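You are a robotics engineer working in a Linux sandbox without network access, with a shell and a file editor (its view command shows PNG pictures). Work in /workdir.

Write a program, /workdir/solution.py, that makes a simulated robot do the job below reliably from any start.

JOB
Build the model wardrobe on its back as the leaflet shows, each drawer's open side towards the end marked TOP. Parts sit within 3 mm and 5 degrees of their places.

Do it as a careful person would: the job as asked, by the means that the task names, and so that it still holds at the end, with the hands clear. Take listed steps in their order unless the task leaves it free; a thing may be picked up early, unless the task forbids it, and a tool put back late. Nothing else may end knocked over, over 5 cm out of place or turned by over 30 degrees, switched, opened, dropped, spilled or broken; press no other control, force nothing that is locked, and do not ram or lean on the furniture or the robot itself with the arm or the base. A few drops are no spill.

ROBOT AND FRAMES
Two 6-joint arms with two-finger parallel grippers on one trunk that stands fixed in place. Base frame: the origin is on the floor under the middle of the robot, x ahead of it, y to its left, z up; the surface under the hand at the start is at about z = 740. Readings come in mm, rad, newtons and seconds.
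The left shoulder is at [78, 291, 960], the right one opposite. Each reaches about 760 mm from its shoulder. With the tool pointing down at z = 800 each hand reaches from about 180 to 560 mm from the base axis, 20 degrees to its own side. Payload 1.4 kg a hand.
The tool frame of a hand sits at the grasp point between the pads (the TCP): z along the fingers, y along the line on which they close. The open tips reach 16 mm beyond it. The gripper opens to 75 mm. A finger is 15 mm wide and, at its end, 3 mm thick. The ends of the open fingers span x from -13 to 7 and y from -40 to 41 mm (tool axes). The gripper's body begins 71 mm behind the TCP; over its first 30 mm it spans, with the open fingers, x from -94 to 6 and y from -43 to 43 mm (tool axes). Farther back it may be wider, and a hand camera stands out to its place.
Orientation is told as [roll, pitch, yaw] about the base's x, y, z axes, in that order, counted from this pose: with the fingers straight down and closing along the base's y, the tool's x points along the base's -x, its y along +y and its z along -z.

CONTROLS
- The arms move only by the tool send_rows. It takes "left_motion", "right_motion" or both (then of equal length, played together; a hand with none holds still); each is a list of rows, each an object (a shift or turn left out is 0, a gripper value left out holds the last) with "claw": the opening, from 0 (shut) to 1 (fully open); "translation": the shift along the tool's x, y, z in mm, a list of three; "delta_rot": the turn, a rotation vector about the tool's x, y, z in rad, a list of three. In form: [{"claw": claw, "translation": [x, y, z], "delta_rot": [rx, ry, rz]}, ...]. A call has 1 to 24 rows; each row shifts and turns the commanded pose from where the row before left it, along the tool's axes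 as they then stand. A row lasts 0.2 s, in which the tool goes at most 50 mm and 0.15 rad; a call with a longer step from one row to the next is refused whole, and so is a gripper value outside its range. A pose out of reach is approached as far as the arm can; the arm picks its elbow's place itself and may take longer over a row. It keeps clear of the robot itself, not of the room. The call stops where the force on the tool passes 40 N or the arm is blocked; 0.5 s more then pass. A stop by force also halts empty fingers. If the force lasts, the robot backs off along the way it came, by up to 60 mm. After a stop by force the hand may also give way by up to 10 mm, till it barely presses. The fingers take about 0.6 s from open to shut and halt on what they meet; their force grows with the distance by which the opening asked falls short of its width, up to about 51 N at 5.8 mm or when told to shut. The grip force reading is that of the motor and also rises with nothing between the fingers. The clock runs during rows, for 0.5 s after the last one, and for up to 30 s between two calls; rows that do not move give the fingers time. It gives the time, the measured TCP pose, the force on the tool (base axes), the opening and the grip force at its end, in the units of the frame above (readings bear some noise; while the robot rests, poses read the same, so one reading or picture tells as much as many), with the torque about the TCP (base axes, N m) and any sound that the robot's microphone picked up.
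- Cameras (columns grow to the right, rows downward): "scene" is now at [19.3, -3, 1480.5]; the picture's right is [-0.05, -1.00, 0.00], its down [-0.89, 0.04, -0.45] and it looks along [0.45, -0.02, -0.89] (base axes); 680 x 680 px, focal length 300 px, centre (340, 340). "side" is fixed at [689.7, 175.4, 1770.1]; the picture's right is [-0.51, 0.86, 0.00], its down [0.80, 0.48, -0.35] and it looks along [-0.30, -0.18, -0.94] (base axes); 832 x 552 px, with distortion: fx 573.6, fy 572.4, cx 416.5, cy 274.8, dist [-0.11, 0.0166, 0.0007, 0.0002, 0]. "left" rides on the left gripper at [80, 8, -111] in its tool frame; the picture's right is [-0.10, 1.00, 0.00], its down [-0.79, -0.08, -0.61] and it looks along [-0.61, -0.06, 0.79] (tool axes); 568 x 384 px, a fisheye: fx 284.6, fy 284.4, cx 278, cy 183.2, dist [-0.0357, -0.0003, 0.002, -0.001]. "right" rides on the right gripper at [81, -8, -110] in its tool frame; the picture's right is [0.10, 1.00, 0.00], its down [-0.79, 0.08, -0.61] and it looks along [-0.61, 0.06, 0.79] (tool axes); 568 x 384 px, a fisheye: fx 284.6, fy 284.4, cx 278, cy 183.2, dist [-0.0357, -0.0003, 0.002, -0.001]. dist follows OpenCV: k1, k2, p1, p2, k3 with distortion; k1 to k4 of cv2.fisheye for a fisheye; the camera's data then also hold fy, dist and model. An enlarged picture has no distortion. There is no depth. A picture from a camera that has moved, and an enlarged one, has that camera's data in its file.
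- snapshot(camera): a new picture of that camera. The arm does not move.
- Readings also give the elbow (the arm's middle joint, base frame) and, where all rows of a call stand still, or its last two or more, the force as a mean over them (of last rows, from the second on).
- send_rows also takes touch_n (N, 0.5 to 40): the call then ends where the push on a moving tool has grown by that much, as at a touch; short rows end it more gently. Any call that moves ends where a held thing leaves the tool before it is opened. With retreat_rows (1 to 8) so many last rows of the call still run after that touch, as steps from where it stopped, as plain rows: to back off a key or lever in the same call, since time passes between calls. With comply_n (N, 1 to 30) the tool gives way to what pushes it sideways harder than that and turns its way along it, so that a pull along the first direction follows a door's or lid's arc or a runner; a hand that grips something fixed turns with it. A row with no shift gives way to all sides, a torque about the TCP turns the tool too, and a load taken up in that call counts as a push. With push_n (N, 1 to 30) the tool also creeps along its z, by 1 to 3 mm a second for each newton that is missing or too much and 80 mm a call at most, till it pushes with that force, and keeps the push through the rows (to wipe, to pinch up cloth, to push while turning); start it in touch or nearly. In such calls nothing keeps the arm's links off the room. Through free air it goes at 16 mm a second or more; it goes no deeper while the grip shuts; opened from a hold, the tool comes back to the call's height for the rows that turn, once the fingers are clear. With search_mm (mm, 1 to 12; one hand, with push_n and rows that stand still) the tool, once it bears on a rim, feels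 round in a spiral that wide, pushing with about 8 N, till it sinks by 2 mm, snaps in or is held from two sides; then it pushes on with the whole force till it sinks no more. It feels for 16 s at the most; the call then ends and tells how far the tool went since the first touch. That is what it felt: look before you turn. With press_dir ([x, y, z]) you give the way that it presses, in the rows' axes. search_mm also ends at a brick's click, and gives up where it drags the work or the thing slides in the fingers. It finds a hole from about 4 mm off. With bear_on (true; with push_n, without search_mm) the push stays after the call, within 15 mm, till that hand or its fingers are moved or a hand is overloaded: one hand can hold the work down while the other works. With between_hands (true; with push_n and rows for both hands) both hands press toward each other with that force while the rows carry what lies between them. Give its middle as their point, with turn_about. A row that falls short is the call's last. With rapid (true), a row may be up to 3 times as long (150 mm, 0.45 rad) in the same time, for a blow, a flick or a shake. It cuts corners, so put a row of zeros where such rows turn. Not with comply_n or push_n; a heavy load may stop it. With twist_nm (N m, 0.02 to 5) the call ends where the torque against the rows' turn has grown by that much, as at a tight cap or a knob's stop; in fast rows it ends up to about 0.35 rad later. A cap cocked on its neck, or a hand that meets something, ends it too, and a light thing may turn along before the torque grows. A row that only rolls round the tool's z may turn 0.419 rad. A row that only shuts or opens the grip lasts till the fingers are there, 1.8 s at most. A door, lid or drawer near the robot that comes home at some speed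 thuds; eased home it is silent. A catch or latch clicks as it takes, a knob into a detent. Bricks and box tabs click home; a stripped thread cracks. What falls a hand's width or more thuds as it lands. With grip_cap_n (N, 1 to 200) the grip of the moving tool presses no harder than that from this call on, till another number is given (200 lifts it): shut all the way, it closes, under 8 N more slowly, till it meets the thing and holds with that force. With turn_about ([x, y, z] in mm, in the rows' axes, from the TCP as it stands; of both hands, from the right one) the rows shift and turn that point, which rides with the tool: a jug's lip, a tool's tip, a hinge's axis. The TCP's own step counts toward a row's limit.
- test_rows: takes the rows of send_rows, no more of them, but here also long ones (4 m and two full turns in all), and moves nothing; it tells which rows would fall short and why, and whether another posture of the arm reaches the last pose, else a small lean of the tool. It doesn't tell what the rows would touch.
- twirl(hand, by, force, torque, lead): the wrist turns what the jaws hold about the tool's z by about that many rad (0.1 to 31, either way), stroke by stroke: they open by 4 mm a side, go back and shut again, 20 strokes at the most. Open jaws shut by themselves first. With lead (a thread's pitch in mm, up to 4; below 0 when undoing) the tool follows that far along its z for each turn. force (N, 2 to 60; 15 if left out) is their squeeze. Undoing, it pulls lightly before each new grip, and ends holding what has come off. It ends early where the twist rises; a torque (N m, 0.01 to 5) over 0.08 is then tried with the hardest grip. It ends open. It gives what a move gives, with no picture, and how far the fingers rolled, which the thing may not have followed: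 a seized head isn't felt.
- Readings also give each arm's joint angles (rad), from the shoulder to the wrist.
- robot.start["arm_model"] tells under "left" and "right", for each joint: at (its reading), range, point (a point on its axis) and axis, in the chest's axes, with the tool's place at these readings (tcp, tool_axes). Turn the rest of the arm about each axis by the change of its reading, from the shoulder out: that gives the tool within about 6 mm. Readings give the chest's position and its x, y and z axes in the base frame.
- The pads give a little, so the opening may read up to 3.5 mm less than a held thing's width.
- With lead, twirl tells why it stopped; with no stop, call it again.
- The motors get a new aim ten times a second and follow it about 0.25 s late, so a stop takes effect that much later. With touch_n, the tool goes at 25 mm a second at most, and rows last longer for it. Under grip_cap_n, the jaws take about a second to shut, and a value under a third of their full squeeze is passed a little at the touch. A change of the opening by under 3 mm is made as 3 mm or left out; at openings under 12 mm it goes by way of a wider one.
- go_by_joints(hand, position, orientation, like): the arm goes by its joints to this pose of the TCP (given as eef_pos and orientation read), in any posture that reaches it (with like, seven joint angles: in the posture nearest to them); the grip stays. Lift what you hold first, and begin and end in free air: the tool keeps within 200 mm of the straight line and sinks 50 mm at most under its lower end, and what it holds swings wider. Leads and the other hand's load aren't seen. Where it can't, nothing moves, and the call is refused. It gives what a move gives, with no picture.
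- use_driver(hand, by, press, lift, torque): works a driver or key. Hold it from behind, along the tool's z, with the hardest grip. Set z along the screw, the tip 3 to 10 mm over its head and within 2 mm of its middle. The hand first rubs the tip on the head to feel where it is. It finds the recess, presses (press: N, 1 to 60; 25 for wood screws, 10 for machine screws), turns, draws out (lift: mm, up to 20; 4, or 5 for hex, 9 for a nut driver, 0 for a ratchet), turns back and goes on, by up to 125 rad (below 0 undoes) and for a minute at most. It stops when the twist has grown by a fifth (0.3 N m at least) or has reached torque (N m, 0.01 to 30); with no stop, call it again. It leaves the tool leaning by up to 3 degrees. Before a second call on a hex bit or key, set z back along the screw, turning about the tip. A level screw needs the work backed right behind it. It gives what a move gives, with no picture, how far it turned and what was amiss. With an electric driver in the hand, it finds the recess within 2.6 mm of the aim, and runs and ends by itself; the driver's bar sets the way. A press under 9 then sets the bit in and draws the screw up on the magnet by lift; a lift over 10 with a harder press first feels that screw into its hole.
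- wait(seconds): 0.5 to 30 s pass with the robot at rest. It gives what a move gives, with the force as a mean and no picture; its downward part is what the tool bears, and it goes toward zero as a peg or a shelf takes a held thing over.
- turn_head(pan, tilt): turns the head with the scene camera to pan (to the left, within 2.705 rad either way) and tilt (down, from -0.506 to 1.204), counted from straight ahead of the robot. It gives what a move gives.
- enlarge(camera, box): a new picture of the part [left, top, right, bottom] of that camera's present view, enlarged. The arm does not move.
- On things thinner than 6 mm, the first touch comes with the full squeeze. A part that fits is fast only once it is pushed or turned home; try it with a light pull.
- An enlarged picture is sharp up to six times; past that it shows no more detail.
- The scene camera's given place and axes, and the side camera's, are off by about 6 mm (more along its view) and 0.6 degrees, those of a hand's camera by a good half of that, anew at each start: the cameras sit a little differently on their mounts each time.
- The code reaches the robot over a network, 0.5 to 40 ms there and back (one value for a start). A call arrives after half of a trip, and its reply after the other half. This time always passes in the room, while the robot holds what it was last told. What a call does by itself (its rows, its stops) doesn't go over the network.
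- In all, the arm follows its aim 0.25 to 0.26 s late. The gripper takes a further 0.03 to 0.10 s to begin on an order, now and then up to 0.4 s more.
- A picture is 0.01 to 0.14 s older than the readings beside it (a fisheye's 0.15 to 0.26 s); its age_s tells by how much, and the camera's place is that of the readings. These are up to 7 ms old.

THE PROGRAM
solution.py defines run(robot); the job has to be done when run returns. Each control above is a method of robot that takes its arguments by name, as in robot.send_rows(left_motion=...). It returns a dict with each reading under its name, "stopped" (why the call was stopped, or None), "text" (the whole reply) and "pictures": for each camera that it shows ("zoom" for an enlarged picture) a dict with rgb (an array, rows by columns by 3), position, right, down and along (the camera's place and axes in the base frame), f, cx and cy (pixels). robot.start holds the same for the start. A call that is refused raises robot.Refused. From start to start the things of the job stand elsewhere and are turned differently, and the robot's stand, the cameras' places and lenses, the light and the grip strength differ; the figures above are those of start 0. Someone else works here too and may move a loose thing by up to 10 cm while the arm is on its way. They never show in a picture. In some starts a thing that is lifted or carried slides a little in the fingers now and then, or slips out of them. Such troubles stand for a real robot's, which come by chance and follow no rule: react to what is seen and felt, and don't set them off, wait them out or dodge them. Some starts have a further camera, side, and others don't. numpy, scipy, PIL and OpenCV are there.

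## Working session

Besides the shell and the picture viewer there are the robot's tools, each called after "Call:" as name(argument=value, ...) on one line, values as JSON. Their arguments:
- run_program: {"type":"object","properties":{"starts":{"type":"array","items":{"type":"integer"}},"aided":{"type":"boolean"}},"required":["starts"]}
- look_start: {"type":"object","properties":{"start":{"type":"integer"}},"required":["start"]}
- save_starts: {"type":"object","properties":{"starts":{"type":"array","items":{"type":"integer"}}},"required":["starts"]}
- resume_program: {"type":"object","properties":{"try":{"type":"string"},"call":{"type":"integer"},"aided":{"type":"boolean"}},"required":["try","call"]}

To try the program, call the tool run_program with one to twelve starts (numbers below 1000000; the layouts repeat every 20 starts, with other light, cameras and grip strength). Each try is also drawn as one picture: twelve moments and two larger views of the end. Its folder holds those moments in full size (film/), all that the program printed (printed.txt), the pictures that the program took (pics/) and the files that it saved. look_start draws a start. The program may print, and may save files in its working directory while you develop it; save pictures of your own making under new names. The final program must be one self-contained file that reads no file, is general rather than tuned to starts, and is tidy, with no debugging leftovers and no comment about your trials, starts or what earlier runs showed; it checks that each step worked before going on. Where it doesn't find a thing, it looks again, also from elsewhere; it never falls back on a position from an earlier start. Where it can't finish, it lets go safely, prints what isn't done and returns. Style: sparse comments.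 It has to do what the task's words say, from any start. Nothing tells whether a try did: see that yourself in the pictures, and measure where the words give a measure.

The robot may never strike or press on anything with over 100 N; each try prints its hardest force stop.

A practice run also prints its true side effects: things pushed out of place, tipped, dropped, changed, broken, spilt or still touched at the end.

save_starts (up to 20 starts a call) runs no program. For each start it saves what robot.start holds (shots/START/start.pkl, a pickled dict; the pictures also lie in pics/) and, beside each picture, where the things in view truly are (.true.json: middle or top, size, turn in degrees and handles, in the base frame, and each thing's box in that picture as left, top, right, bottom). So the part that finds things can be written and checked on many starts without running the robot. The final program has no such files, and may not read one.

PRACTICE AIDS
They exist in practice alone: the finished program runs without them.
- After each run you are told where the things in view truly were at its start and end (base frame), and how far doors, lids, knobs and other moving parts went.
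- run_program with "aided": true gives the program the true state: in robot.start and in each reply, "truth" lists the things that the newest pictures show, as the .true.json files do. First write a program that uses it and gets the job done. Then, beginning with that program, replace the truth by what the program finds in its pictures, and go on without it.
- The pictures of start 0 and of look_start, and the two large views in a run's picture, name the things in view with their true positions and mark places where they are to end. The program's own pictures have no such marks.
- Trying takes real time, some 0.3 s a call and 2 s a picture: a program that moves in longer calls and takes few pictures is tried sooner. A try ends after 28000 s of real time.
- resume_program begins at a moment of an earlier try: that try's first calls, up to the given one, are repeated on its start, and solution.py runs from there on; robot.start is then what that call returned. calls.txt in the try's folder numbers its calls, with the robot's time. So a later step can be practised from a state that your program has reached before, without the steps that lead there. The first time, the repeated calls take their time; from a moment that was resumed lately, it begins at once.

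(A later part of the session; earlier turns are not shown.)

```bash
cd /workdir && cat src/a_geom.py src/c_model.py src/d_kin.py
```

```text
import collections
import functools
import itertools

import cv2
import numpy as np
from scipy import ndimage
from scipy.spatial import cKDTree
from scipy.spatial.transform import Rotation

DEG = np.pi / 180
UP = np.array([0.0, 0.0, 1.0])


# ---------------------------------------------------------------- poses

def pose(t=(0, 0, 0), r=(0, 0, 0)):
    T = np.eye(4)
    T[:3, :3] = cv2.Rodrigues(np.array(r, float))[0]
    T[:3, 3] = t
    return T


def flat(x, y, z, yaw=0.0):
    return pose((x, y, z), (0, 0, yaw))


def inv(T):
    S = np.eye(4)
    S[:3, :3] = T[:3, :3].T
    S[:3, 3] = -T[:3, :3].T @ T[:3, 3]
    return S


def apply(T, P):
    return np.asarray(P, float) @ T[:3, :3].T + T[:3, 3]


def rotvec(R):
    return Rotation.from_matrix(R[:3, :3]).as_rotvec()


def twist(T):
    return np.r_[T[:3, 3], rotvec(T)]


def heading(T):
    return np.arctan2(T[1, 0], T[0, 0])


def wrap(a):
    return (a + np.pi) % (2 * np.pi) - np.pi


def shifted(T, d):
    S = T.copy()
    S[:3, 3] += d
    return S


def offset(A, B):
    """The shift and the turn, in base axes, that take pose A to pose B."""
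    return np.r_[B[:3, 3] - A[:3, 3], rotvec(B[:3, :3] @ A[:3, :3].T)]


def moved(T, d):
    S = pose(T[:3, 3] + d[:3], d[3:])
    S[:3, :3] = S[:3, :3] @ T[:3, :3]
    return S


def blend(A, B, s):
    T = A @ pose(r=rotvec(inv(A) @ B) * s)
    T[:3, 3] = A[:3, 3] + s * (B[:3, 3] - A[:3, 3])
    return T


def sigma(t, r):
    """Six standard deviations from millimetres and degrees."""
    return np.r_[np.broadcast_to(t, 3), np.broadcast_to(r, 3) * DEG].astype(float)


# ---------------------------------------------------------------- shapes

def box(x0, x1, y0, y1, z0, z1):
    return np.sort([[x0, y0, z0], [x1, y1, z1]], axis=0).astype(float)


def runs_of(flags):
    step = np.diff(np.r_[0, flags.astype(int), 0])
    return zip(np.flatnonzero(step > 0), np.flatnonzero(step < 0))


class Shape:
    """Boxes less holes, with the edges that a camera can see on them."""

    def __init__(self, solids, holes=(), drawn=True):
        self.boxes = np.array(solids)
        self.hull = np.array([self.boxes[:, 0].min(0), self.boxes[:, 1].max(0)])
        self.edges = np.zeros((0, 2, 3))
        self.sharp = np.zeros(0, bool)
        if drawn:
            self.carve(list(solids), list(holes))

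    def carve(self, solids, holes):
        corners = np.clip(np.concatenate(solids + holes), *self.hull)
        grid = [np.unique(corners[:, a].round(3)) for a in range(3)]
        mid = np.stack(np.meshgrid(*[(g[1:] + g[:-1]) / 2 for g in grid], indexing="ij"), -1)
        full = np.zeros(mid.shape[:3], bool)
        for k, b in enumerate(solids + holes):
            full[((mid > b[0]) & (mid < b[1])).all(-1)] = k < len(solids)
        edges, sharp = [], []
        for a in range(3):
            b, c = [k for k in range(3) if k != a]
            cells = np.pad(np.moveaxis(full, a, 2), ((1, 1), (1, 1), (0, 0))).astype(int)
            count = cells[1:, 1:] + cells[1:, :-1] + cells[:-1, 1:] + cells[:-1, :-1]
            for j, k, n in itertools.product(range(len(grid[b])), range(len(grid[c])), (1, 3)):
                for span in runs_of(count[j, k] == n):
                    e = np.zeros((2, 3))
                    e[:, a], e[:, b], e[:, c] = grid[a][list(span)], grid[b][j], grid[c][k]
                    edges.append(e)
                    sharp.append(n == 1)
        self.edges, self.sharp = np.array(edges), np.array(sharp)
        boxes, left = [], full.copy()
        while left.any():
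            lo = np.argwhere(left)[0]
            hi = lo + 1
            for a in range(3):
                while hi[a] < full.shape[a] and full[tuple(map(slice, lo, hi + np.eye(3, dtype=int)[a]))].all():
                    hi[a] += 1
            left[tuple(map(slice, lo, hi))] = False
            boxes.append([[grid[a][i[a]] for a in range(3)] for i in (lo, hi)])
        self.boxes = np.array(boxes)

    def outline(self, eye):
        return self.edges, self.sharp


class Rod(Shape):
    """A round bar along x whose lowest line lies at z = 0."""

    def __init__(self, length, radius):
        core = 0.68 * radius
        super().__init__([box(0.4 - length / 2, length / 2 - 0.4, -core, core, radius - core, radius + core)], drawn=False)
        self.hull = box(-length / 2, length / 2, -radius, radius, 0, 2 * radius)
        self.half, self.radius = length / 2, radius

    def outline(self, eye):
        facing = np.arctan2(eye[2] - self.radius, eye[1])

        def point(x, angle):
            return [x, self.radius * np.cos(facing + angle), self.radius * (1 + np.sin(facing + angle))]

        rim = np.arccos(self.radius / np.hypot(eye[1], eye[2] - self.radius))
        edges = [[point(-self.half, a), point(self.half, a)] for a in (-rim, rim)]
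        for x in (-self.half, self.half):
            for a in (0, np.pi) if eye[0] / x > 1 else (0,):
                edges.append([point(x, a - 0.45), point(x, a + 0.45)])
        return np.array(edges), np.ones(len(edges), bool)


class Lines(Shape):
    """Edges that hide nothing."""

    def __init__(self, edges):
        self.edges, self.sharp = np.array(edges, float), np.ones(len(edges), bool)
        self.hull, self.boxes = np.zeros((2, 3)), np.zeros((0, 2, 3))


class Frame:
    """A pose that hangs on a parent frame; with a shape it is a body."""

    def __init__(self, local, parent=None, shape=None, name=""):
        self.local, self.parent, self.shape, self.name = local, parent, shape, name

    @property
    def world(self):
        return self.local if self.parent is None else self.parent.world @ self.local

    def chain(self):
        return [self] + (self.parent.chain() if self.parent else [])

    def put(self, world):
        self.local = world if self.parent is None else inv(self.parent.world) @ world

    def hang_on(self, parent):
        world = self.world
        self.parent = parent
        self.put(world)


def crosses(boxes, origin, rays):
    """Which segments from origin along rays pass through which boxes."""
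    slope = (1 / np.where(np.abs(rays) < 1e-6, 1e-6, rays)).astype(np.float32)
    near, far = np.float32(0), np.float32(1)
    for a in range(3):
        t0 = np.outer(slope[:, a], np.float32(boxes[:, 0, a] - origin[a]))
        t1 = np.outer(slope[:, a], np.float32(boxes[:, 1, a] - origin[a]))
        near = np.maximum(near, np.minimum(t0, t1))
        far = np.minimum(far, np.maximum(t0, t1))
    return near < far


def hidden(eye, points, bodies):
    rays = points - eye
    rays = rays * (1 - 0.35 / np.linalg.norm(rays, axis=1))[:, None]
    out = np.zeros(len(points), bool)
    for body in bodies:
        back = inv(body.world)
        origin, local = apply(back, eye), rays @ back[:3, :3].T
        near = np.flatnonzero(crosses(body.shape.hull[None], origin, local)[:, 0] & ~out)
        if len(near):
            out[near] = crosses(body.shape.boxes, origin, local[near]).any(1)
    return out


def skin(boxes, pitch):
    """Points about pitch apart on the faces of boxes."""
    points = []
    for lo, hi in boxes:
        grid = np.stack(np.meshgrid(*[np.linspace(a, b, int((b - a) / pitch) + 2) for a, b in zip(lo, hi)]), -1)
        points.append(grid[((grid == lo) | (grid == hi)).any(-1)])
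    return np.concatenate(points)


def box_distance(points, boxes):
    out = np.maximum(boxes[None, :, 0] - points[:, None], points[:, None] - boxes[None, :, 1])
    return (np.linalg.norm(np.maximum(out, 0), axis=2) + np.minimum(out.max(2), 0)).min(1)


def clearance(points, margins, bodies, limit=10.0):
    """How far the points stay from the bodies beyond their margins, up to limit."""
    for body in bodies:
        local = apply(inv(body.world), points)
        near = box_distance(local, body.shape.hull[None]) - margins < limit
        if near.any():
            limit = min(limit, (box_distance(local[near], body.shape.boxes) - margins[near]).min())
    return limit


# ---------------------------------------------------------------- the kit

TABLE = 740.0
BED, DECK, RIM, SHELF_HEIGHT = 8.0, 14.5, 75.9, 52.6
THICK, THIN, PLAY, SLOT = 8.85, 5.7, 1.05, 3.0
SIDE_Y, END_X, DIVIDER_Y = 107.63, 114.68, -22.0
LONG_X, SHORT_X, RAIL_X, RAIL_Z = (-70.1, 75.1), (-69.05, -25.05, 19.05, 65.1), 43.1, 44.0


def slotted(length, slots):
    holes = [box(x - (w + PLAY) / 2, x + (w + PLAY) / 2, s * (THICK / 2 - SLOT), s * THICK, z - BED, RIM)
             for x, w, s, z in slots]
    return Shape([box(-length / 2, length / 2, -THICK / 2, THICK / 2, 0, RIM - BED)], holes)


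def shelf(length):
    return Shape([box(-length / 2, length / 2, -THIN / 2, THIN / 2, 0, SHELF_HEIGHT)])


def hanging_slots(side):
    return [(x, THIN, side, DECK) for x in LONG_X] + [(RAIL_X, 8.0, side, RAIL_Z)]


def drawer_slots(side):
    return [(x, THIN, side, DECK) for x in SHORT_X]


def end_slots(side):
    return [(x, THICK, side, 0) for x in (-END_X, END_X)]


def rack(gaps):
    solids = [box(-108, 108, -77, 77, 0, 7.5)] + [box(s * 51.4, s * 94.9, -77, 77, 7.5, 21.1) for s in (-1, 1)]
    return Shape(solids, [box(-200, 200, y - w / 2 - 0.6, y + w / 2 + 0.6, 7.5, 99) for y, w in gaps])


GROOVE = 5.05
SHAPES = {
    "back": Shape([box(-132, 132, -119, 119, 0, DECK)],
                  [box(-125.8, 125.8, y - GROOVE, y + GROOVE, BED, 99) for y in (-SIDE_Y, SIDE_Y)]
                  + [box(x - GROOVE, x + GROOVE, -SIDE_Y, SIDE_Y, BED, 99) for x in (-END_X, END_X)]
                  + [box(-END_X, END_X, DIVIDER_Y - GROOVE, DIVIDER_Y + GROOVE, BED, 99)]),
    "hanging side": slotted(250, end_slots(-1) + hanging_slots(-1)),
    "drawer side": slotted(250, end_slots(1) + drawer_slots(1)),
    "floor": slotted(211.5, [(DIVIDER_Y, THICK, -1, 0)]),
    "roof": slotted(211.5, [(DIVIDER_Y, THICK, 1, 0)]),
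    "divider": slotted(225.4, hanging_slots(1) + drawer_slots(-1)),
    "rail": Rod(125.6, 4.0),
    "long shelf": shelf(125.6),
    "short shelf": shelf(81.5),
    "drawer": Shape([box(-37.55, 37.55, -18.25, 18.25, 0, 58.2), box(-15.9, 15.9, -3.75, 3.75, 58.2, 72.2)],
                    [box(-33.8, 33.8, -15.0, 99, 3, 52.6)]),
    "door": Shape([box(-109.65, 109.65, -29.9, 29.9, 0, 3.8), box(-26, 26, -21.2, -13.7, 3.8, 17.8)]),
    "left rack": rack([(-60, THICK), (-20, THICK), (20, THICK), (60, THIN)]),
    "right rack": rack([(60, THICK), (20, THICK), (-20, THIN), (-60, THIN)]),
    "stand": Shape([box(-45, 45, -12, 12, 0, 5.4)] + [box(s * 33.2, s * 43, -12, 12, 5.4, 23.7) for s in (-1, 1)],
                   [box(-99, 99, -5, 5, 18, 99)]),
}

RACKED = {
    "left rack": [("hanging side", 0, -60, 8), ("floor", 0, -20, 8), ("roof", 0, 20, 8),
                  ("long shelf", -76, 60, 8), ("long shelf", 76, 60, 8)],
    "right rack": [("divider", 0, 60, 8), ("drawer side", 0, 20, 8)]
                  + [("short shelf", x, y, 8) for x in (-73, 73) for y in (-20, -60)],
    "stand": [("rail", 0, 0, 18)],
}
HANDLED = ("drawer", "door")
REVERSIBLE = ("rail", "long shelf", "short shelf")

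# The leaflet's steps. Places are in the back panel's frame, whose x points to the end marked TOP.
HANGING_Y, DRAWER_Y = (SIDE_Y + DIVIDER_Y) / 2, (DIVIDER_Y - SIDE_Y) / 2
ACROSS = 90 * DEG
STEPS = ([("hanging side", flat(0, SIDE_Y, BED)), ("drawer side", flat(0, -SIDE_Y, BED)),
          ("roof", flat(END_X, 0, BED, ACROSS)), ("floor", flat(-END_X, 0, BED, ACROSS)),
          ("divider", flat(0, DIVIDER_Y, BED)), ("rail", flat(RAIL_X, HANGING_Y, RAIL_Z, ACROSS))]
         + [("long shelf", flat(x, HANGING_Y, DECK, ACROSS)) for x in LONG_X[::-1]]
         + [("short shelf", flat(x, DRAWER_Y, DECK, ACROSS)) for x in SHORT_X[::-1]]
         + [("drawer", flat(x, DRAWER_Y, DECK, -ACROSS)) for x in (-3.0, -47.05, -91.1)]
         + [("door", flat(0, HANGING_Y + s * 30.2, DECK + SHELF_HEIGHT, (1 - s) * ACROSS)) for s in (1, -1)])


# ---------------------------------------------------------------- the robot's own shape

OPEN = 75.0
PLINTH = Shape([box(-100, 151, -470, 470, 700, 895)], drawn=False)
# Slices of a finger: from z, to z, farthest x, thickness.
FINGER = [(16, 6, -13, 5), (6, -4, -21, 7.5), (-4, -14, -30, 11), (-14, -24, -41, 15),
          (-24, -36, -56, 19), (-36, -48, -80, 23), (-48, -64, -95, 25)]
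WRIST = [box(-95, 7, -50, 50, -85, -58), box(-76, -12, -32, 32, -205, -85)]
CAMERA = [box(-12, 72, -15, 15, -125, -103), box(66, 106, -28, 28, -134, -96)]
FINGERTIPS = Lines([np.array(edge) * [1, s, 1] for s in (-1, 1) for edge in (
    [(7, 40, 16), (5.1, 46, -8.5)], [(5.1, 46, -8.5), (5, 53, -25)],
    [(7, 37.5, 16), (-4.5, 37.5, 15.9)], [(-4.5, 37.5, 15.9), (-33.2, 37.5, -20)])])


def fingers(gap):
    return [box(x, 7, s * gap / 2, s * (gap / 2 + t), z0, z1) for z0, z1, x, t in FINGER for s in (-1, 1)]


@functools.cache
def hand_shape(gap):
    return Shape([b + [[-1.5], [1.5]] for b in fingers(gap) + WRIST], drawn=False)


@functools.cache
def hand_skin(gap):
    """Points on the hand, and the room that each of them needs."""
    fine, coarse = skin(fingers(gap)[:8], 6), skin(fingers(gap)[8:] + WRIST + CAMERA, 16)
    return np.r_[fine, coarse], np.r_[np.full(len(fine), 1.0), np.full(len(coarse), 8.0)]


# ---------------------------------------------------------------- arms

DOWN = np.diag([-1.0, 1.0, -1.0, 1.0])
JOINTS = [0, 1, 3, 4, 5, 6]


def tool_pose(reading, side):
    T = np.eye(4)
    T[:3, :3] = Rotation.from_euler("xyz", reading[side + "_orientation"]).as_matrix()
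    T[:3, 3] = reading[side + "_eef_pos"]
    return T @ DOWN


class Linkage:
    """Closed-form kinematics. Its angles are: swing, shoulder, elbow, wrist pitch, wrist side and roll."""

    def __init__(self, start, side):
        model = start["arm_model"][side]
        point = np.array(model["point"])[JOINTS] + start["chest position"]
        axis = np.array(model["axis"])[JOINTS]
        tool = np.eye(4)
        tool[:3, :3] = Rotation.from_matrix(np.array(model["tool_axes"]).T).as_matrix()
        tool[:3, 3] = np.array(model["tcp"]) + start["chest position"]
        wrist = point[5] + axis[5] * ((point[4] - point[5]) @ axis[5])
        self.base = np.r_[point[0, :2], point[1, 2]]
        self.step = np.linalg.norm(point[1] - self.base)
        self.upper, self.fore, self.drop = np.linalg.norm(np.diff([*point[1:4], wrist], axis=0), axis=1)
        self.wrist = apply(inv(tool), wrist)
        at = self.angles(tool)
        sign = np.sign(np.sum(self.jacobian(at)[3:].T * axis, axis=1))
        span = np.array(model["range"])[JOINTS] - np.array(model["at"])[JOINTS, None]
        self.limits = np.sort(at[:, None] + sign[:, None] * span, axis=1)
        self.limits[2, 0] = 0.0

    def angles(self, T):
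        """The joint angles of a tool pose; an elbow angle below 0 tells how far it is out of reach."""
        w = T[:3, :3] @ self.wrist + T[:3, 3] - self.base
        swing = np.arctan2(w[1], w[0])
        c, s = np.cos(swing), np.sin(swing)
        M = np.array([[c, s, 0], [-s, c, 0], [0, 0, 1]]) @ T[:3, :3] @ DOWN[:3, :3]
        pitch, side, roll = np.arctan2(M[0, 2], M[2, 2]), -np.arcsin(M[1, 2]), np.arctan2(M[1, 0], M[1, 1])
        r = np.hypot(w[0], w[1]) - self.step + self.drop * np.sin(pitch)
        h = w[2] + self.drop * np.cos(pitch)
        bend = (r * r + h * h - self.upper ** 2 - self.fore ** 2) / (2 * self.upper * self.fore)
        elbow = np.arccos(max(bend, -1)) if bend < 1 else 1 - bend
        shoulder = -np.arctan2(h, r) - np.arctan2(self.fore * np.sin(elbow), self.upper + self.fore * np.cos(elbow))
        return np.array([swing, shoulder, elbow, pitch - shoulder - elbow, side, roll])

    def frames(self, q):
        out = [flat(*self.base, q[0])]
        for reach, turn in (((self.step, 0, 0), (0, q[1], 0)), ((self.upper, 0, 0), (0, q[2], 0)),
                            ((self.fore, 0, 0), (0, q[3], 0)), ((0, 0, -self.drop), (q[4], 0, 0)),
                            ((0, 0, 0), (0, 0, q[5]))):
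            out.append(out[-1] @ pose(reach, turn))
        return out + [out[-1] @ DOWN @ pose(-self.wrist)]

    def tool(self, q):
        return self.frames(q)[-1]

    def jacobian(self, q):
        *joints, tool = self.frames(q)
        axes = np.array([F[:3, k] for F, k in zip(joints, (2, 1, 1, 1, 0, 2))])
        return np.r_[np.cross(axes, [tool[:3, 3] - F[:3, 3] for F in joints]).T, axes.T]

    def room(self, T):
        """How many radians the tightest joint has left at a pose."""
        q = self.angles(T)
        left = np.minimum(q - self.limits[:, 0], self.limits[:, 1] - q)
        left[2] -= 0.3
        return left.min()
```

```bash
cd /workdir && cat src/b_vision.py src/e_arm.py
```

```text
# ---------------------------------------------------------------- fitting models to pictures

def camera_pose(picture):
    T = np.eye(4)
    T[:3, :3] = Rotation.from_matrix(np.array([picture[k] for k in ("right", "down", "along")]).T).as_matrix()
    T[:3, 3] = picture["position"]
    return T


VIVID = np.float32(np.eye(3) + 0.9 * np.outer([1, -1, 0], [1, -1, 0]))


class View:
    """An undistorted picture, with reds set off from greens, and the frame of the camera that took it."""

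    def __init__(self, picture, frame):
        self.picture, self.frame, self.f = picture, frame, picture["f"]
        self.centre = np.array([picture["cx"], picture["cy"]]) - 0.5
        self.rgb = cv2.GaussianBlur(cv2.transform(picture["rgb"].astype(np.float32), VIVID), (0, 0), 0.6)
        self.size = np.array(self.rgb.shape[1::-1])

    def project(self, points):
        P = apply(inv(self.frame.world), points)
        return self.centre + self.f * P[..., :2] / np.maximum(P[..., 2:], 1.0)

    def inside(self, uv, margin=4):
        return ((uv > margin) & (uv < self.size - 1 - margin)).all(-1)

    def colours(self, uv):
        uv = np.asarray(uv, np.float32)
        pairs = uv.reshape(-1, 2)
        pad = np.pad(pairs, ((0, -len(pairs) % 256), (0, 0))).reshape(-1, 256, 2)
        out = cv2.remap(self.rgb, pad, None, cv2.INTER_LINEAR, borderMode=cv2.BORDER_REPLICATE)
        return out.reshape(-1, 3)[:len(pairs)].reshape(uv.shape[:-1] + (3,))

    def halved(self):
        small = cv2.resize(self.picture["rgb"], None, fx=0.5, fy=0.5, interpolation=cv2.INTER_AREA)
        cx, cy = (self.centre + 0.5) / 2
        return View({"rgb": small, "f": self.f / 2, "cx": cx, "cy": cy}, self.frame)

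    def covered(self, bodies):
        mask = np.zeros(self.rgb.shape[:2], np.uint8)
        for body in bodies:
            for b in body.shape.boxes:
                corners = apply(body.world, list(itertools.product(*(b + [[-2.5], [2.5]]).T)))
                cv2.fillConvexPoly(mask, cv2.convexHull(np.clip(self.project(corners), -1e4, 1e4).astype(np.int32)), 1)
        return mask > 0


class Probes:
    """Points on the visible edges of some bodies, with the picture's contrast across each."""

    def __init__(self, view, wanted, bodies, reach):
        self.view, self.reach = view, int(reach)
        self.scatter(wanted, bodies)
        if len(self.local):
            self.scan()

    def scatter(self, wanted, bodies):
        view, eye = self.view, self.view.frame.world[:3, 3]
        rows = [np.zeros((0, 12))]
        for k, body in enumerate(bodies):
            T = body.world
            edges, sharp = body.shape.outline(apply(inv(T), eye))
            if not len(edges):
                continue
            ends = view.project(apply(T, edges))
            seen = (ends.max(1) > 0).all(1) & (ends.min(1) < view.size).all(1)
            count = np.clip(np.linalg.norm(ends[:, 1] - ends[:, 0], axis=1) / 4, 1, 300).astype(int) * seen
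            edge = np.repeat(np.arange(len(edges)), count)
            index = np.arange(len(edge)) - np.repeat(np.cumsum(count) - count, count)
            along = edges[edge, 1] - edges[edge, 0]
            local = edges[edge, 0] + along * ((index + 0.5) / count[edge])[:, None]
            use = (body in wanted) & sharp[edge] & ((index % 2 == 0) | (count[edge] < 12))
            along = along / np.linalg.norm(along, axis=1)[:, None]
            rows.append(np.c_[local, apply(T, local), along @ T[:3, :3].T, np.full(len(edge), k), edge + 1000 * k, use])
        rows = np.concatenate(rows)
        rows = rows[view.inside(view.project(rows[:, 3:6]))]
        rows = rows[~hidden(eye, rows[:, 3:6], bodies)]
        uv = view.project(rows[:, 3:6])
        tangent = view.project(rows[:, 3:6] + 0.2 * rows[:, 6:9]) - uv
        tangent /= np.linalg.norm(tangent, axis=1)[:, None] + 1e-9
        normal = tangent[:, ::-1] * [-1, 1]
        keep = rows[:, 11] > 0
        pairs = cKDTree(uv).query_pairs(3.8, output_type="ndarray")
        for i, j in (pairs.T, pairs.T[::-1]):
            apart = np.abs(((uv[j] - uv[i]) * normal[i]).sum(1))
            keep[i[(rows[i, 10] != rows[j, 10]) & (apart > 0.5) & (np.abs((normal[i] * normal[j]).sum(1)) > 0.7)]] = False
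        rows, self.uv, self.normal, self.tangent = rows[keep], uv[keep], normal[keep], tangent[keep]
        self.local, self.edge = rows[:, :3], rows[:, 10].astype(int)
        self.members = {bodies[int(k)]: np.flatnonzero(rows[:, 9] == k) for k in np.unique(rows[:, 9])}

    def scan(self):
        steps = np.arange(-self.reach - 2, self.reach + 3)
        line = self.uv[:, None] + steps[:, None] * self.normal[:, None]
        rgb = sum(self.view.colours(line + s * self.tangent[:, None]) for s in (-2.0, -0.7, 0.7, 2.0)) / 4
        slope = np.linalg.norm(rgb[:, 2:] - rgb[:, :-2], axis=2)
        left, mid, right = slope[:, :-2], slope[:, 1:-1], slope[:, 2:]
        contrast = mid / (rgb[:, 2:-2].mean(2) + 40)
        peak = (mid >= left) & (mid > right) & (contrast > 0.03)
        self.peak = steps[2:-2] + np.clip(0.5 * (left - right) / np.minimum(left - 2 * mid + right, -1e-6), -0.5, 0.5)
        self.strength = peak * np.minimum((contrast - 0.02) / 0.1, 1.0)
        _, group, size = np.unique(self.edge, return_inverse=True, return_counts=True)
        self.crowd = size[group]

    def linearise(self, frames):
        """How far each probe now lies across its edge from where it was scanned, and the slopes of that."""
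        points = np.zeros_like(self.local)
        for body, rows in self.members.items():
            points[rows] = apply(body.world, self.local[rows])
        T = self.view.frame.world
        P = apply(inv(T), points)
        shift = ((self.view.project(points) - self.uv) * self.normal).sum(1)
        pull = np.c_[self.normal, -(self.normal * P[:, :2]).sum(1) / P[:, 2]] * (self.view.f / P[:, 2:]) @ T[:3, :3].T
        J = np.zeros((len(points), 6 * len(frames)))
        for k, frame in enumerate(frames):
            sign = np.full(len(points), -float(frame in self.view.frame.chain()))
            for body, rows in self.members.items():
                sign[rows] += frame in body.chain()
            if sign.any():
                W = frame.world
                g = pull @ W[:3, :3] * sign[:, None]
                J[:, 6 * k:6 * k + 6] = np.c_[g, np.cross(apply(inv(W), points), g)]
        return shift, J

    def match(self, shift, width):
        miss = self.peak - shift[:, None]
        worth = self.strength * np.exp(-0.5 * (miss / width) ** 2)
        best = worth.argmax(1)
        rows = np.arange(len(best))
        return miss[rows, best], worth[rows, best]


def nudge(frames, step):
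    for k, frame in enumerate(frames):
        frame.local = frame.local @ pose(step[6 * k:6 * k + 3], step[6 * k + 3:6 * k + 6])


def search(views, wanted, bodies, spread, rng, reach=40):
    """Move the frames of spread, within about twice their deviations, to where the edges agree best."""
    frames, scale = list(spread), np.concatenate(list(spread.values()))
    slopes, tables = [], []
    for view in views:
        probes = Probes(view, wanted, bodies, reach)
        if len(probes.local):
            J = probes.linearise(frames)[1] * scale
            rows = np.flatnonzero(np.abs(J).max(1) > 0)
            rows = rng.permutation(rows)[:400]
            slopes.append(J[rows])
            tables.append(probes.strength[rows] / np.sqrt(1 + probes.crowd[rows, None] / 12))
    if sum(map(len, slopes)) < 8:
        return
    J, table = np.float32(np.concatenate(slopes)), np.float32(np.concatenate(tables))
    total = table.max(1).sum() + 1e-6
    table = np.pad(table, ((0, 0), (1, 1)))
    base = np.arange(len(table)) * table.shape[1]
    swing = np.sqrt((J ** 2).sum(1).mean())
    values, axes = np.linalg.eigh(J.T @ J / len(J))
    crowd = np.r_[np.zeros((1, len(scale))), rng.normal(size=(2500, len(scale)))]
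    for width in np.geomspace(np.clip(swing / 2.5, 1.5, 7), 1.0, 7):
        soft = np.zeros_like(table)
        for shift in range(-int(2.5 * width), int(2.5 * width) + 1):
            soft = np.maximum(soft, ndimage.shift(table, (0, shift), order=0) * np.exp(-0.5 * (shift / width) ** 2))
        soft[:, [0, -1]] = 0
        cells = np.clip(np.float32(crowd) @ J.T + (reach + 1.5), 0, table.shape[1] - 1).astype(int)
        score = soft.ravel()[cells + base].sum(1) / total - 0.002 * (crowd ** 2).sum(1)
        best = crowd[np.argsort(-score)[:60]]
        jump = axes * np.minimum(0.6, 0.7 * width / np.sqrt(np.maximum(values, 1e-9) * np.sum(values > width ** 2 / 4) + 1e-9))
        crowd = np.r_[best, np.repeat(best, 16, 0) + rng.normal(size=(960, len(scale))) @ jump.T]
    nudge(frames, best[0] * scale)


class Fit:
    """Least squares on the edges, each frame of spread tied to its prior pose."""

    def __init__(self, views, wanted, bodies, spread, prior=None, widths=((3.0, 2.0, 1.4), (1.2, 0.8, 0.7))):
        self.frames = frames = list(spread)
        prior = {f: f.local.copy() for f in frames} | (prior or {})
        tie = 1 / np.concatenate(list(spread.values())) ** 2
        for stage in widths:
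            self.probes = [p for p in (Probes(v, wanted, bodies, 3 * stage[0] + 2) for v in views) if len(p.local)]
            for width in np.repeat(stage, 2):
                H = np.diag(tie)
                g = -tie * np.concatenate([twist(inv(prior[f]) @ f.local) for f in frames])
                for probes in self.probes:
                    shift, J = probes.linearise(frames)
                    miss, worth = probes.match(shift, width)
                    weight = worth / (0.3 ** 2 + probes.crowd * 0.15 ** 2)
                    H += J.T @ (J * weight[:, None])
                    g += J.T @ (weight * miss)
                nudge(frames, np.linalg.solve(H, g))
        self.cov = np.linalg.inv(H)
        self.tally = {}
        for probes in self.probes:
            miss, worth = probes.match(probes.linearise([])[0], 1.0)
            for body, rows in probes.members.items():
                self.tally[probes.view, body] = np.array([((np.abs(miss[rows]) < 1) & (worth[rows] > 0.1)).sum(), len(rows)])

    def support(self, body=None, view=None):
        """The share of probes that found their edge, and how many did."""
        found, tried = sum((n for (v, b), n in self.tally.items() if body in (None, b) and view in (None, v)), np.zeros(2))
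        return found / max(tried, 1), found

    def deviation(self, frame):
        k = 6 * self.frames.index(frame)
        return np.sqrt(np.diag(self.cov)[k:k + 6])


class Survey:
    """Pictures laid onto level planes over a region, to find things of known outline beside the known ones."""

    def __init__(self, views, region, known, cell):
        self.views, self.origin, self.cell = views, np.array(region[::2], float), cell
        self.masks = [view.covered(known) for view in views]
        steps = [np.arange(lo + cell / 4, hi, cell / 2) for lo, hi in (region[:2], region[2:])]
        self.grid = np.stack(np.meshgrid(*[s[:len(s) // 2 * 2] for s in steps], indexing="ij"), -1)
        self.cells = np.array(self.grid.shape[:2]) // 2

    def plane(self, z):
        """Edge strength at height z, by the cosine and sine of twice the edge's direction."""
        points = np.dstack([self.grid, np.full(self.grid.shape[:2], z)])
        rgb = np.zeros(points.shape, np.float32)
        seen, free = np.zeros((2,) + points.shape[:2], bool)
        for view, mask in zip(self.views, self.masks):
            uv = view.project(points)
            fresh = view.inside(uv) & ~seen
            if fresh.any():
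                rgb[fresh] = view.colours(uv[fresh])
                free[fresh] = ~mask[tuple(uv[fresh].astype(int).T[::-1])]
                seen |= fresh
        gx, gy = (cv2.Sobel(rgb, -1, *d, scale=1 / 8) for d in ((0, 1), (1, 0)))
        power = (gx * gx + gy * gy).sum(2) + 1e-6
        weight = np.clip(np.sqrt(power) / (rgb.mean(2) + 40) / 0.04 - 0.2, 0, 1) / power * free
        field = np.dstack([(gy * gy - gx * gx).sum(2) * weight, -2 * (gx * gy).sum(2) * weight])
        return cv2.GaussianBlur(cv2.resize(field, self.cells[::-1], interpolation=cv2.INTER_AREA), (0, 0), 0.6)

    @staticmethod
    def template(bodies):
        """Points and directions of the level edges that show from above, height by height."""
        rows = []
        for body in bodies:
            edges, sharp = body.shape.outline(apply(inv(body.world), 1e5 * UP))
            for a, b in apply(body.world, edges[sharp]):
                if abs(a[2] - b[2]) < 1:
                    s = np.arange(0.75, np.linalg.norm(b - a), 1.5)[:, None] / np.linalg.norm(b - a)
                    rows.append(np.c_[a + s * (b - a), np.full(len(s), np.arctan2(*(b - a)[1::-1]))])
        rows = np.concatenate(rows)
        for body, rise in itertools.product(bodies, (1.0, 5.0, 20.0)):
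            rows = rows[box_distance(apply(inv(body.world), rows[:, :3] + rise * UP), body.shape.boxes) > 0.1]
        levels, level = np.unique(rows[:, 2].round(), return_inverse=True)
        return [(z, rows[level == k]) for k, z in enumerate(levels) if (level == k).mean() > 0.1]

    def spot(self, root, bodies, count, yaws):
        """The likeliest poses of root, on which the bodies hang, at its present height and tilt."""
        kept = root.local
        root.local = lying = moved(kept, -np.r_[kept[:2, 3], 0, 0, 0, heading(kept)])
        levels = self.template(bodies)
        root.local = kept
        radius = max(np.linalg.norm(rows[:, :2], axis=1).max() for _, rows in levels)
        size = [cv2.getOptimalDFTSize(int(n + radius / self.cell)) for n in self.cells]
        spectra = [cv2.dft(np.pad(self.plane(z), [(0, s - n) for s, n in zip(size, self.cells)] + [(0, 0)]))
                   for z, _ in levels]
        found = []
        for yaw in np.arange(*yaws, min(1.7 * self.cell / radius, 0.1)):
            total = 0
            for spectrum, (_, rows) in zip(spectra, levels):
                cells = np.round(apply(flat(0, 0, 0, yaw), rows[:, :3])[:, :2] / self.cell).astype(int) % size
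                kernel = np.zeros_like(spectrum)
                np.add.at(kernel, tuple(cells.T), np.c_[np.cos(2 * (rows[:, 3] + yaw)), np.sin(2 * (rows[:, 3] + yaw))])
                total = total + cv2.mulSpectrums(spectrum, cv2.dft(kernel), 0, conjB=True)
            score = cv2.idft(total)[:self.cells[0], :self.cells[1], 0].copy()
            peaks = np.argwhere((score == cv2.dilate(score, np.ones((7, 7)))) & (score > 0.3 * score.max()))
            for cell in peaks[np.argsort(-score[tuple(peaks.T)])[:count]]:
                found.append((score[tuple(cell)], *(self.origin + (cell + 0.5) * self.cell), yaw))
        best = []
        for _, x, y, yaw in sorted(found, reverse=True):
            if len(best) < count and all(np.hypot(x - a, y - b) > 8 or abs(wrap(yaw - c)) > 0.3 for a, b, c in best):
                best.append((x, y, yaw))
        return [flat(x, y, 0, yaw) @ lying for x, y, yaw in best]


class Trouble(Exception):
    """A step did not go as meant."""


class Drift:
    """Gaussian process for how the true tool pose departs from the motors' reading."""

    NOISE = np.diag(sigma(0.8, 0.17) ** 2)

    def __init__(self, linkage):
        self.linkage, self.marks, self.errors = linkage, [], []

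    def describe(self, T):
        q = self.linkage.angles(T)
        J = self.linkage.jacobian(q)
        weight = T[:3, :3] @ [-35, 0, -110]
        levers = J[2] + np.cross(J[3:].T, weight)[:, 2]
        sag = -J * levers * [0, 1 / 400, 1 / 300, 1 / 100, 1 / 100, 1 / 100] * DEG
        world = np.eye(6)
        world[:3, 3:] = np.cross(np.eye(3), T[:3, 3] - [0, 0, 1480]).T
        tool = np.kron(np.eye(2), T[:3, :3])
        return q, J * 0.4 * DEG, np.c_[J * 1.3 * DEG, 1.5 * sag, world * sigma(6, 0.5), tool * sigma(1.5, 0.4)]

    @staticmethod
    def kernel(marks, others):
        q, J, F = map(np.array, zip(*marks))
        p, K, G = map(np.array, zip(*others))
        near = np.exp(-0.5 * (((q[:, None] - p) / [0.6, 0.6, 0.6, 0.6, 0.6, 1.2]) ** 2).sum(2))
        return np.vstack(F) @ np.vstack(G).T + np.vstack(J) @ np.vstack(K).T * np.kron(near, np.ones((6, 6)))

    def learn(self, read, true):
        mark = self.describe(read)
        keep = [k for k, old in enumerate(self.marks) if np.abs(old[0] - mark[0]).max() > 0.12][-60:]
        self.marks = [self.marks[k] for k in keep] + [mark]
        self.errors = [self.errors[k] for k in keep] + [offset(read, true)]
        self.inverse = np.linalg.inv(self.kernel(self.marks, self.marks) + np.kron(np.eye(len(self.marks)), self.NOISE))

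    def predict(self, read):
        """The expected error and its standard deviations."""
        mark = [self.describe(read)]
        mean, cov = np.zeros(6), self.kernel(mark, mark) + self.NOISE
        if self.marks:
            link = self.kernel(mark, self.marks)
            gain = link @ self.inverse
            mean, cov = gain @ np.concatenate(self.errors), cov - gain @ link.T
        return mean, np.sqrt(np.diag(cov))


class Arm:
    """One arm, moved by the poses that its tool is truly to take."""

    FRICTION = np.array([2.5, 9, 5, 5, 4.5, 4]) * 1e-3

    def __init__(self, robot, side):
        self.robot, self.side = robot, side
        self.linkage = linkage = Linkage(robot.start, side)
        self.drift = Drift(linkage)
        self.command = tool_pose(robot.start, side)
        self.hand = Frame(self.command)
        self.eye = Frame(inv(self.command) @ camera_pose(robot.start["pictures"][side]), self.hand)
        self.links = [Frame(np.eye(4), shape=Shape([b], drawn=False)) for b in (
            box(-50, linkage.upper + 50, -50, 50, -50, 50), box(-50, linkage.fore + 45, -50, 50, -60, 60),
            box(-45, 45, -45, 45, -linkage.drop - 35, 45))]
        self.sighting = self.command, np.zeros(6)
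        self.held, self.calibrated = None, False
        self.note(robot.start)

    def note(self, reply):
        self.read, self.gap = tool_pose(reply, self.side), reply[self.side + "_finger_gap"]
        self.force = np.array(reply[self.side + "_ft_force"])
        self.hand.local, self.hand.shape = self.truth(self.read), hand_shape(round(self.gap))
        for link, T in zip(self.links, self.linkage.frames(self.linkage.angles(self.read))[1:]):
            link.local = T

    def truth(self, read):
        where, rest = self.sighting
        away = np.linalg.norm(offset(where, read) / sigma(80, 30))
        return moved(read, self.drift.predict(read)[0] + rest * np.exp(-away ** 2))

    def motor(self, true):
        read = true
        for _ in range(3):
            read = moved(read, offset(self.truth(read), true))
        return read

    def sighted(self, learn):
        """Take the hand's present pose as seen by its camera."""
        if learn:
            self.drift.learn(self.read, self.hand.local)
        self.sighting = self.read, offset(self.read, self.hand.local) - self.drift.predict(self.read)[0]

    def send(self, poses, gap=None, rest=2):
        rows = []
        for T in poses:
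            count = int(np.linalg.norm(offset(self.command, T).reshape(2, 3) / [[45], [0.13]], axis=1).max()) + 1
            for left in range(count, 0, -1):
                step = twist(inv(self.command) @ blend(self.command, T, 1 / left))
                shift, turn = step[:3].round(1), step[3:].round(3)
                self.command = self.command @ pose(shift, turn)
                rows.append({"translation": shift.tolist(), "delta_rot": turn.tolist()})
        rows += [{"translation": [0, 0, 0]} for _ in range(rest)]
        if gap is not None:
            rows[0]["claw"] = gap / OPEN
        for k in range(0, len(rows), 24):
            reply = self.robot.send_rows(**{self.side + "_motion": rows[k:k + 24]})
            self.note(reply)
            if reply["stopped"]:
                self.command = self.read
                raise Trouble(f"the {self.side} arm stopped: {reply['stopped']}")

    def grip(self, gap):
        self.send([], gap, rest=5)

    def leading(self, target, persist=False):
        """Joint angles to add to a command so that friction leaves the joints at the target."""
        now, goal = self.linkage.angles(self.read), self.linkage.angles(target)
        way = np.clip((goal - now) / 1.2e-3, -1, 1)
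        ahead = (self.linkage.angles(self.command) - now) * np.sign(way) * persist
        return way * np.clip(ahead, self.FRICTION, 2 * self.FRICTION)

    def led(self, T, lead):
        return moved(T, self.linkage.jacobian(self.linkage.angles(T)) @ lead)

    def line(self, true, pace=12.0, persist=False):
        """Go straight to a pose, at about pace millimetres a row."""
        start, target = self.read, self.motor(true)
        lead = self.leading(target, persist)
        count = int(np.linalg.norm(offset(start, target) * [1, 1, 1, 150, 150, 150]) / pace) + 1
        self.send([self.led(blend(start, target, s), lead) for s in ease(count)])

    def follow(self, path, gap=None):
        first, last = offset(path[0], self.read), offset(path[-1], self.motor(path[-1]))
        poses = [moved(T, first + s * (last - first)) for T, s in zip(path, np.linspace(0, 1, len(path)))]
        self.send(poses[1:], gap, rest=3)

    def relax(self):
        self.send([self.read])

    def view(self):
        reply = self.robot.enlarge(camera=self.side, box=[140, 0, 420, 270])
        return View(reply["pictures"]["zoom"], self.eye)


def ease(count):
    s = np.arange(1, count + 1) / count
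    return (s + s * s * (3 - 2 * s)) / 2
```

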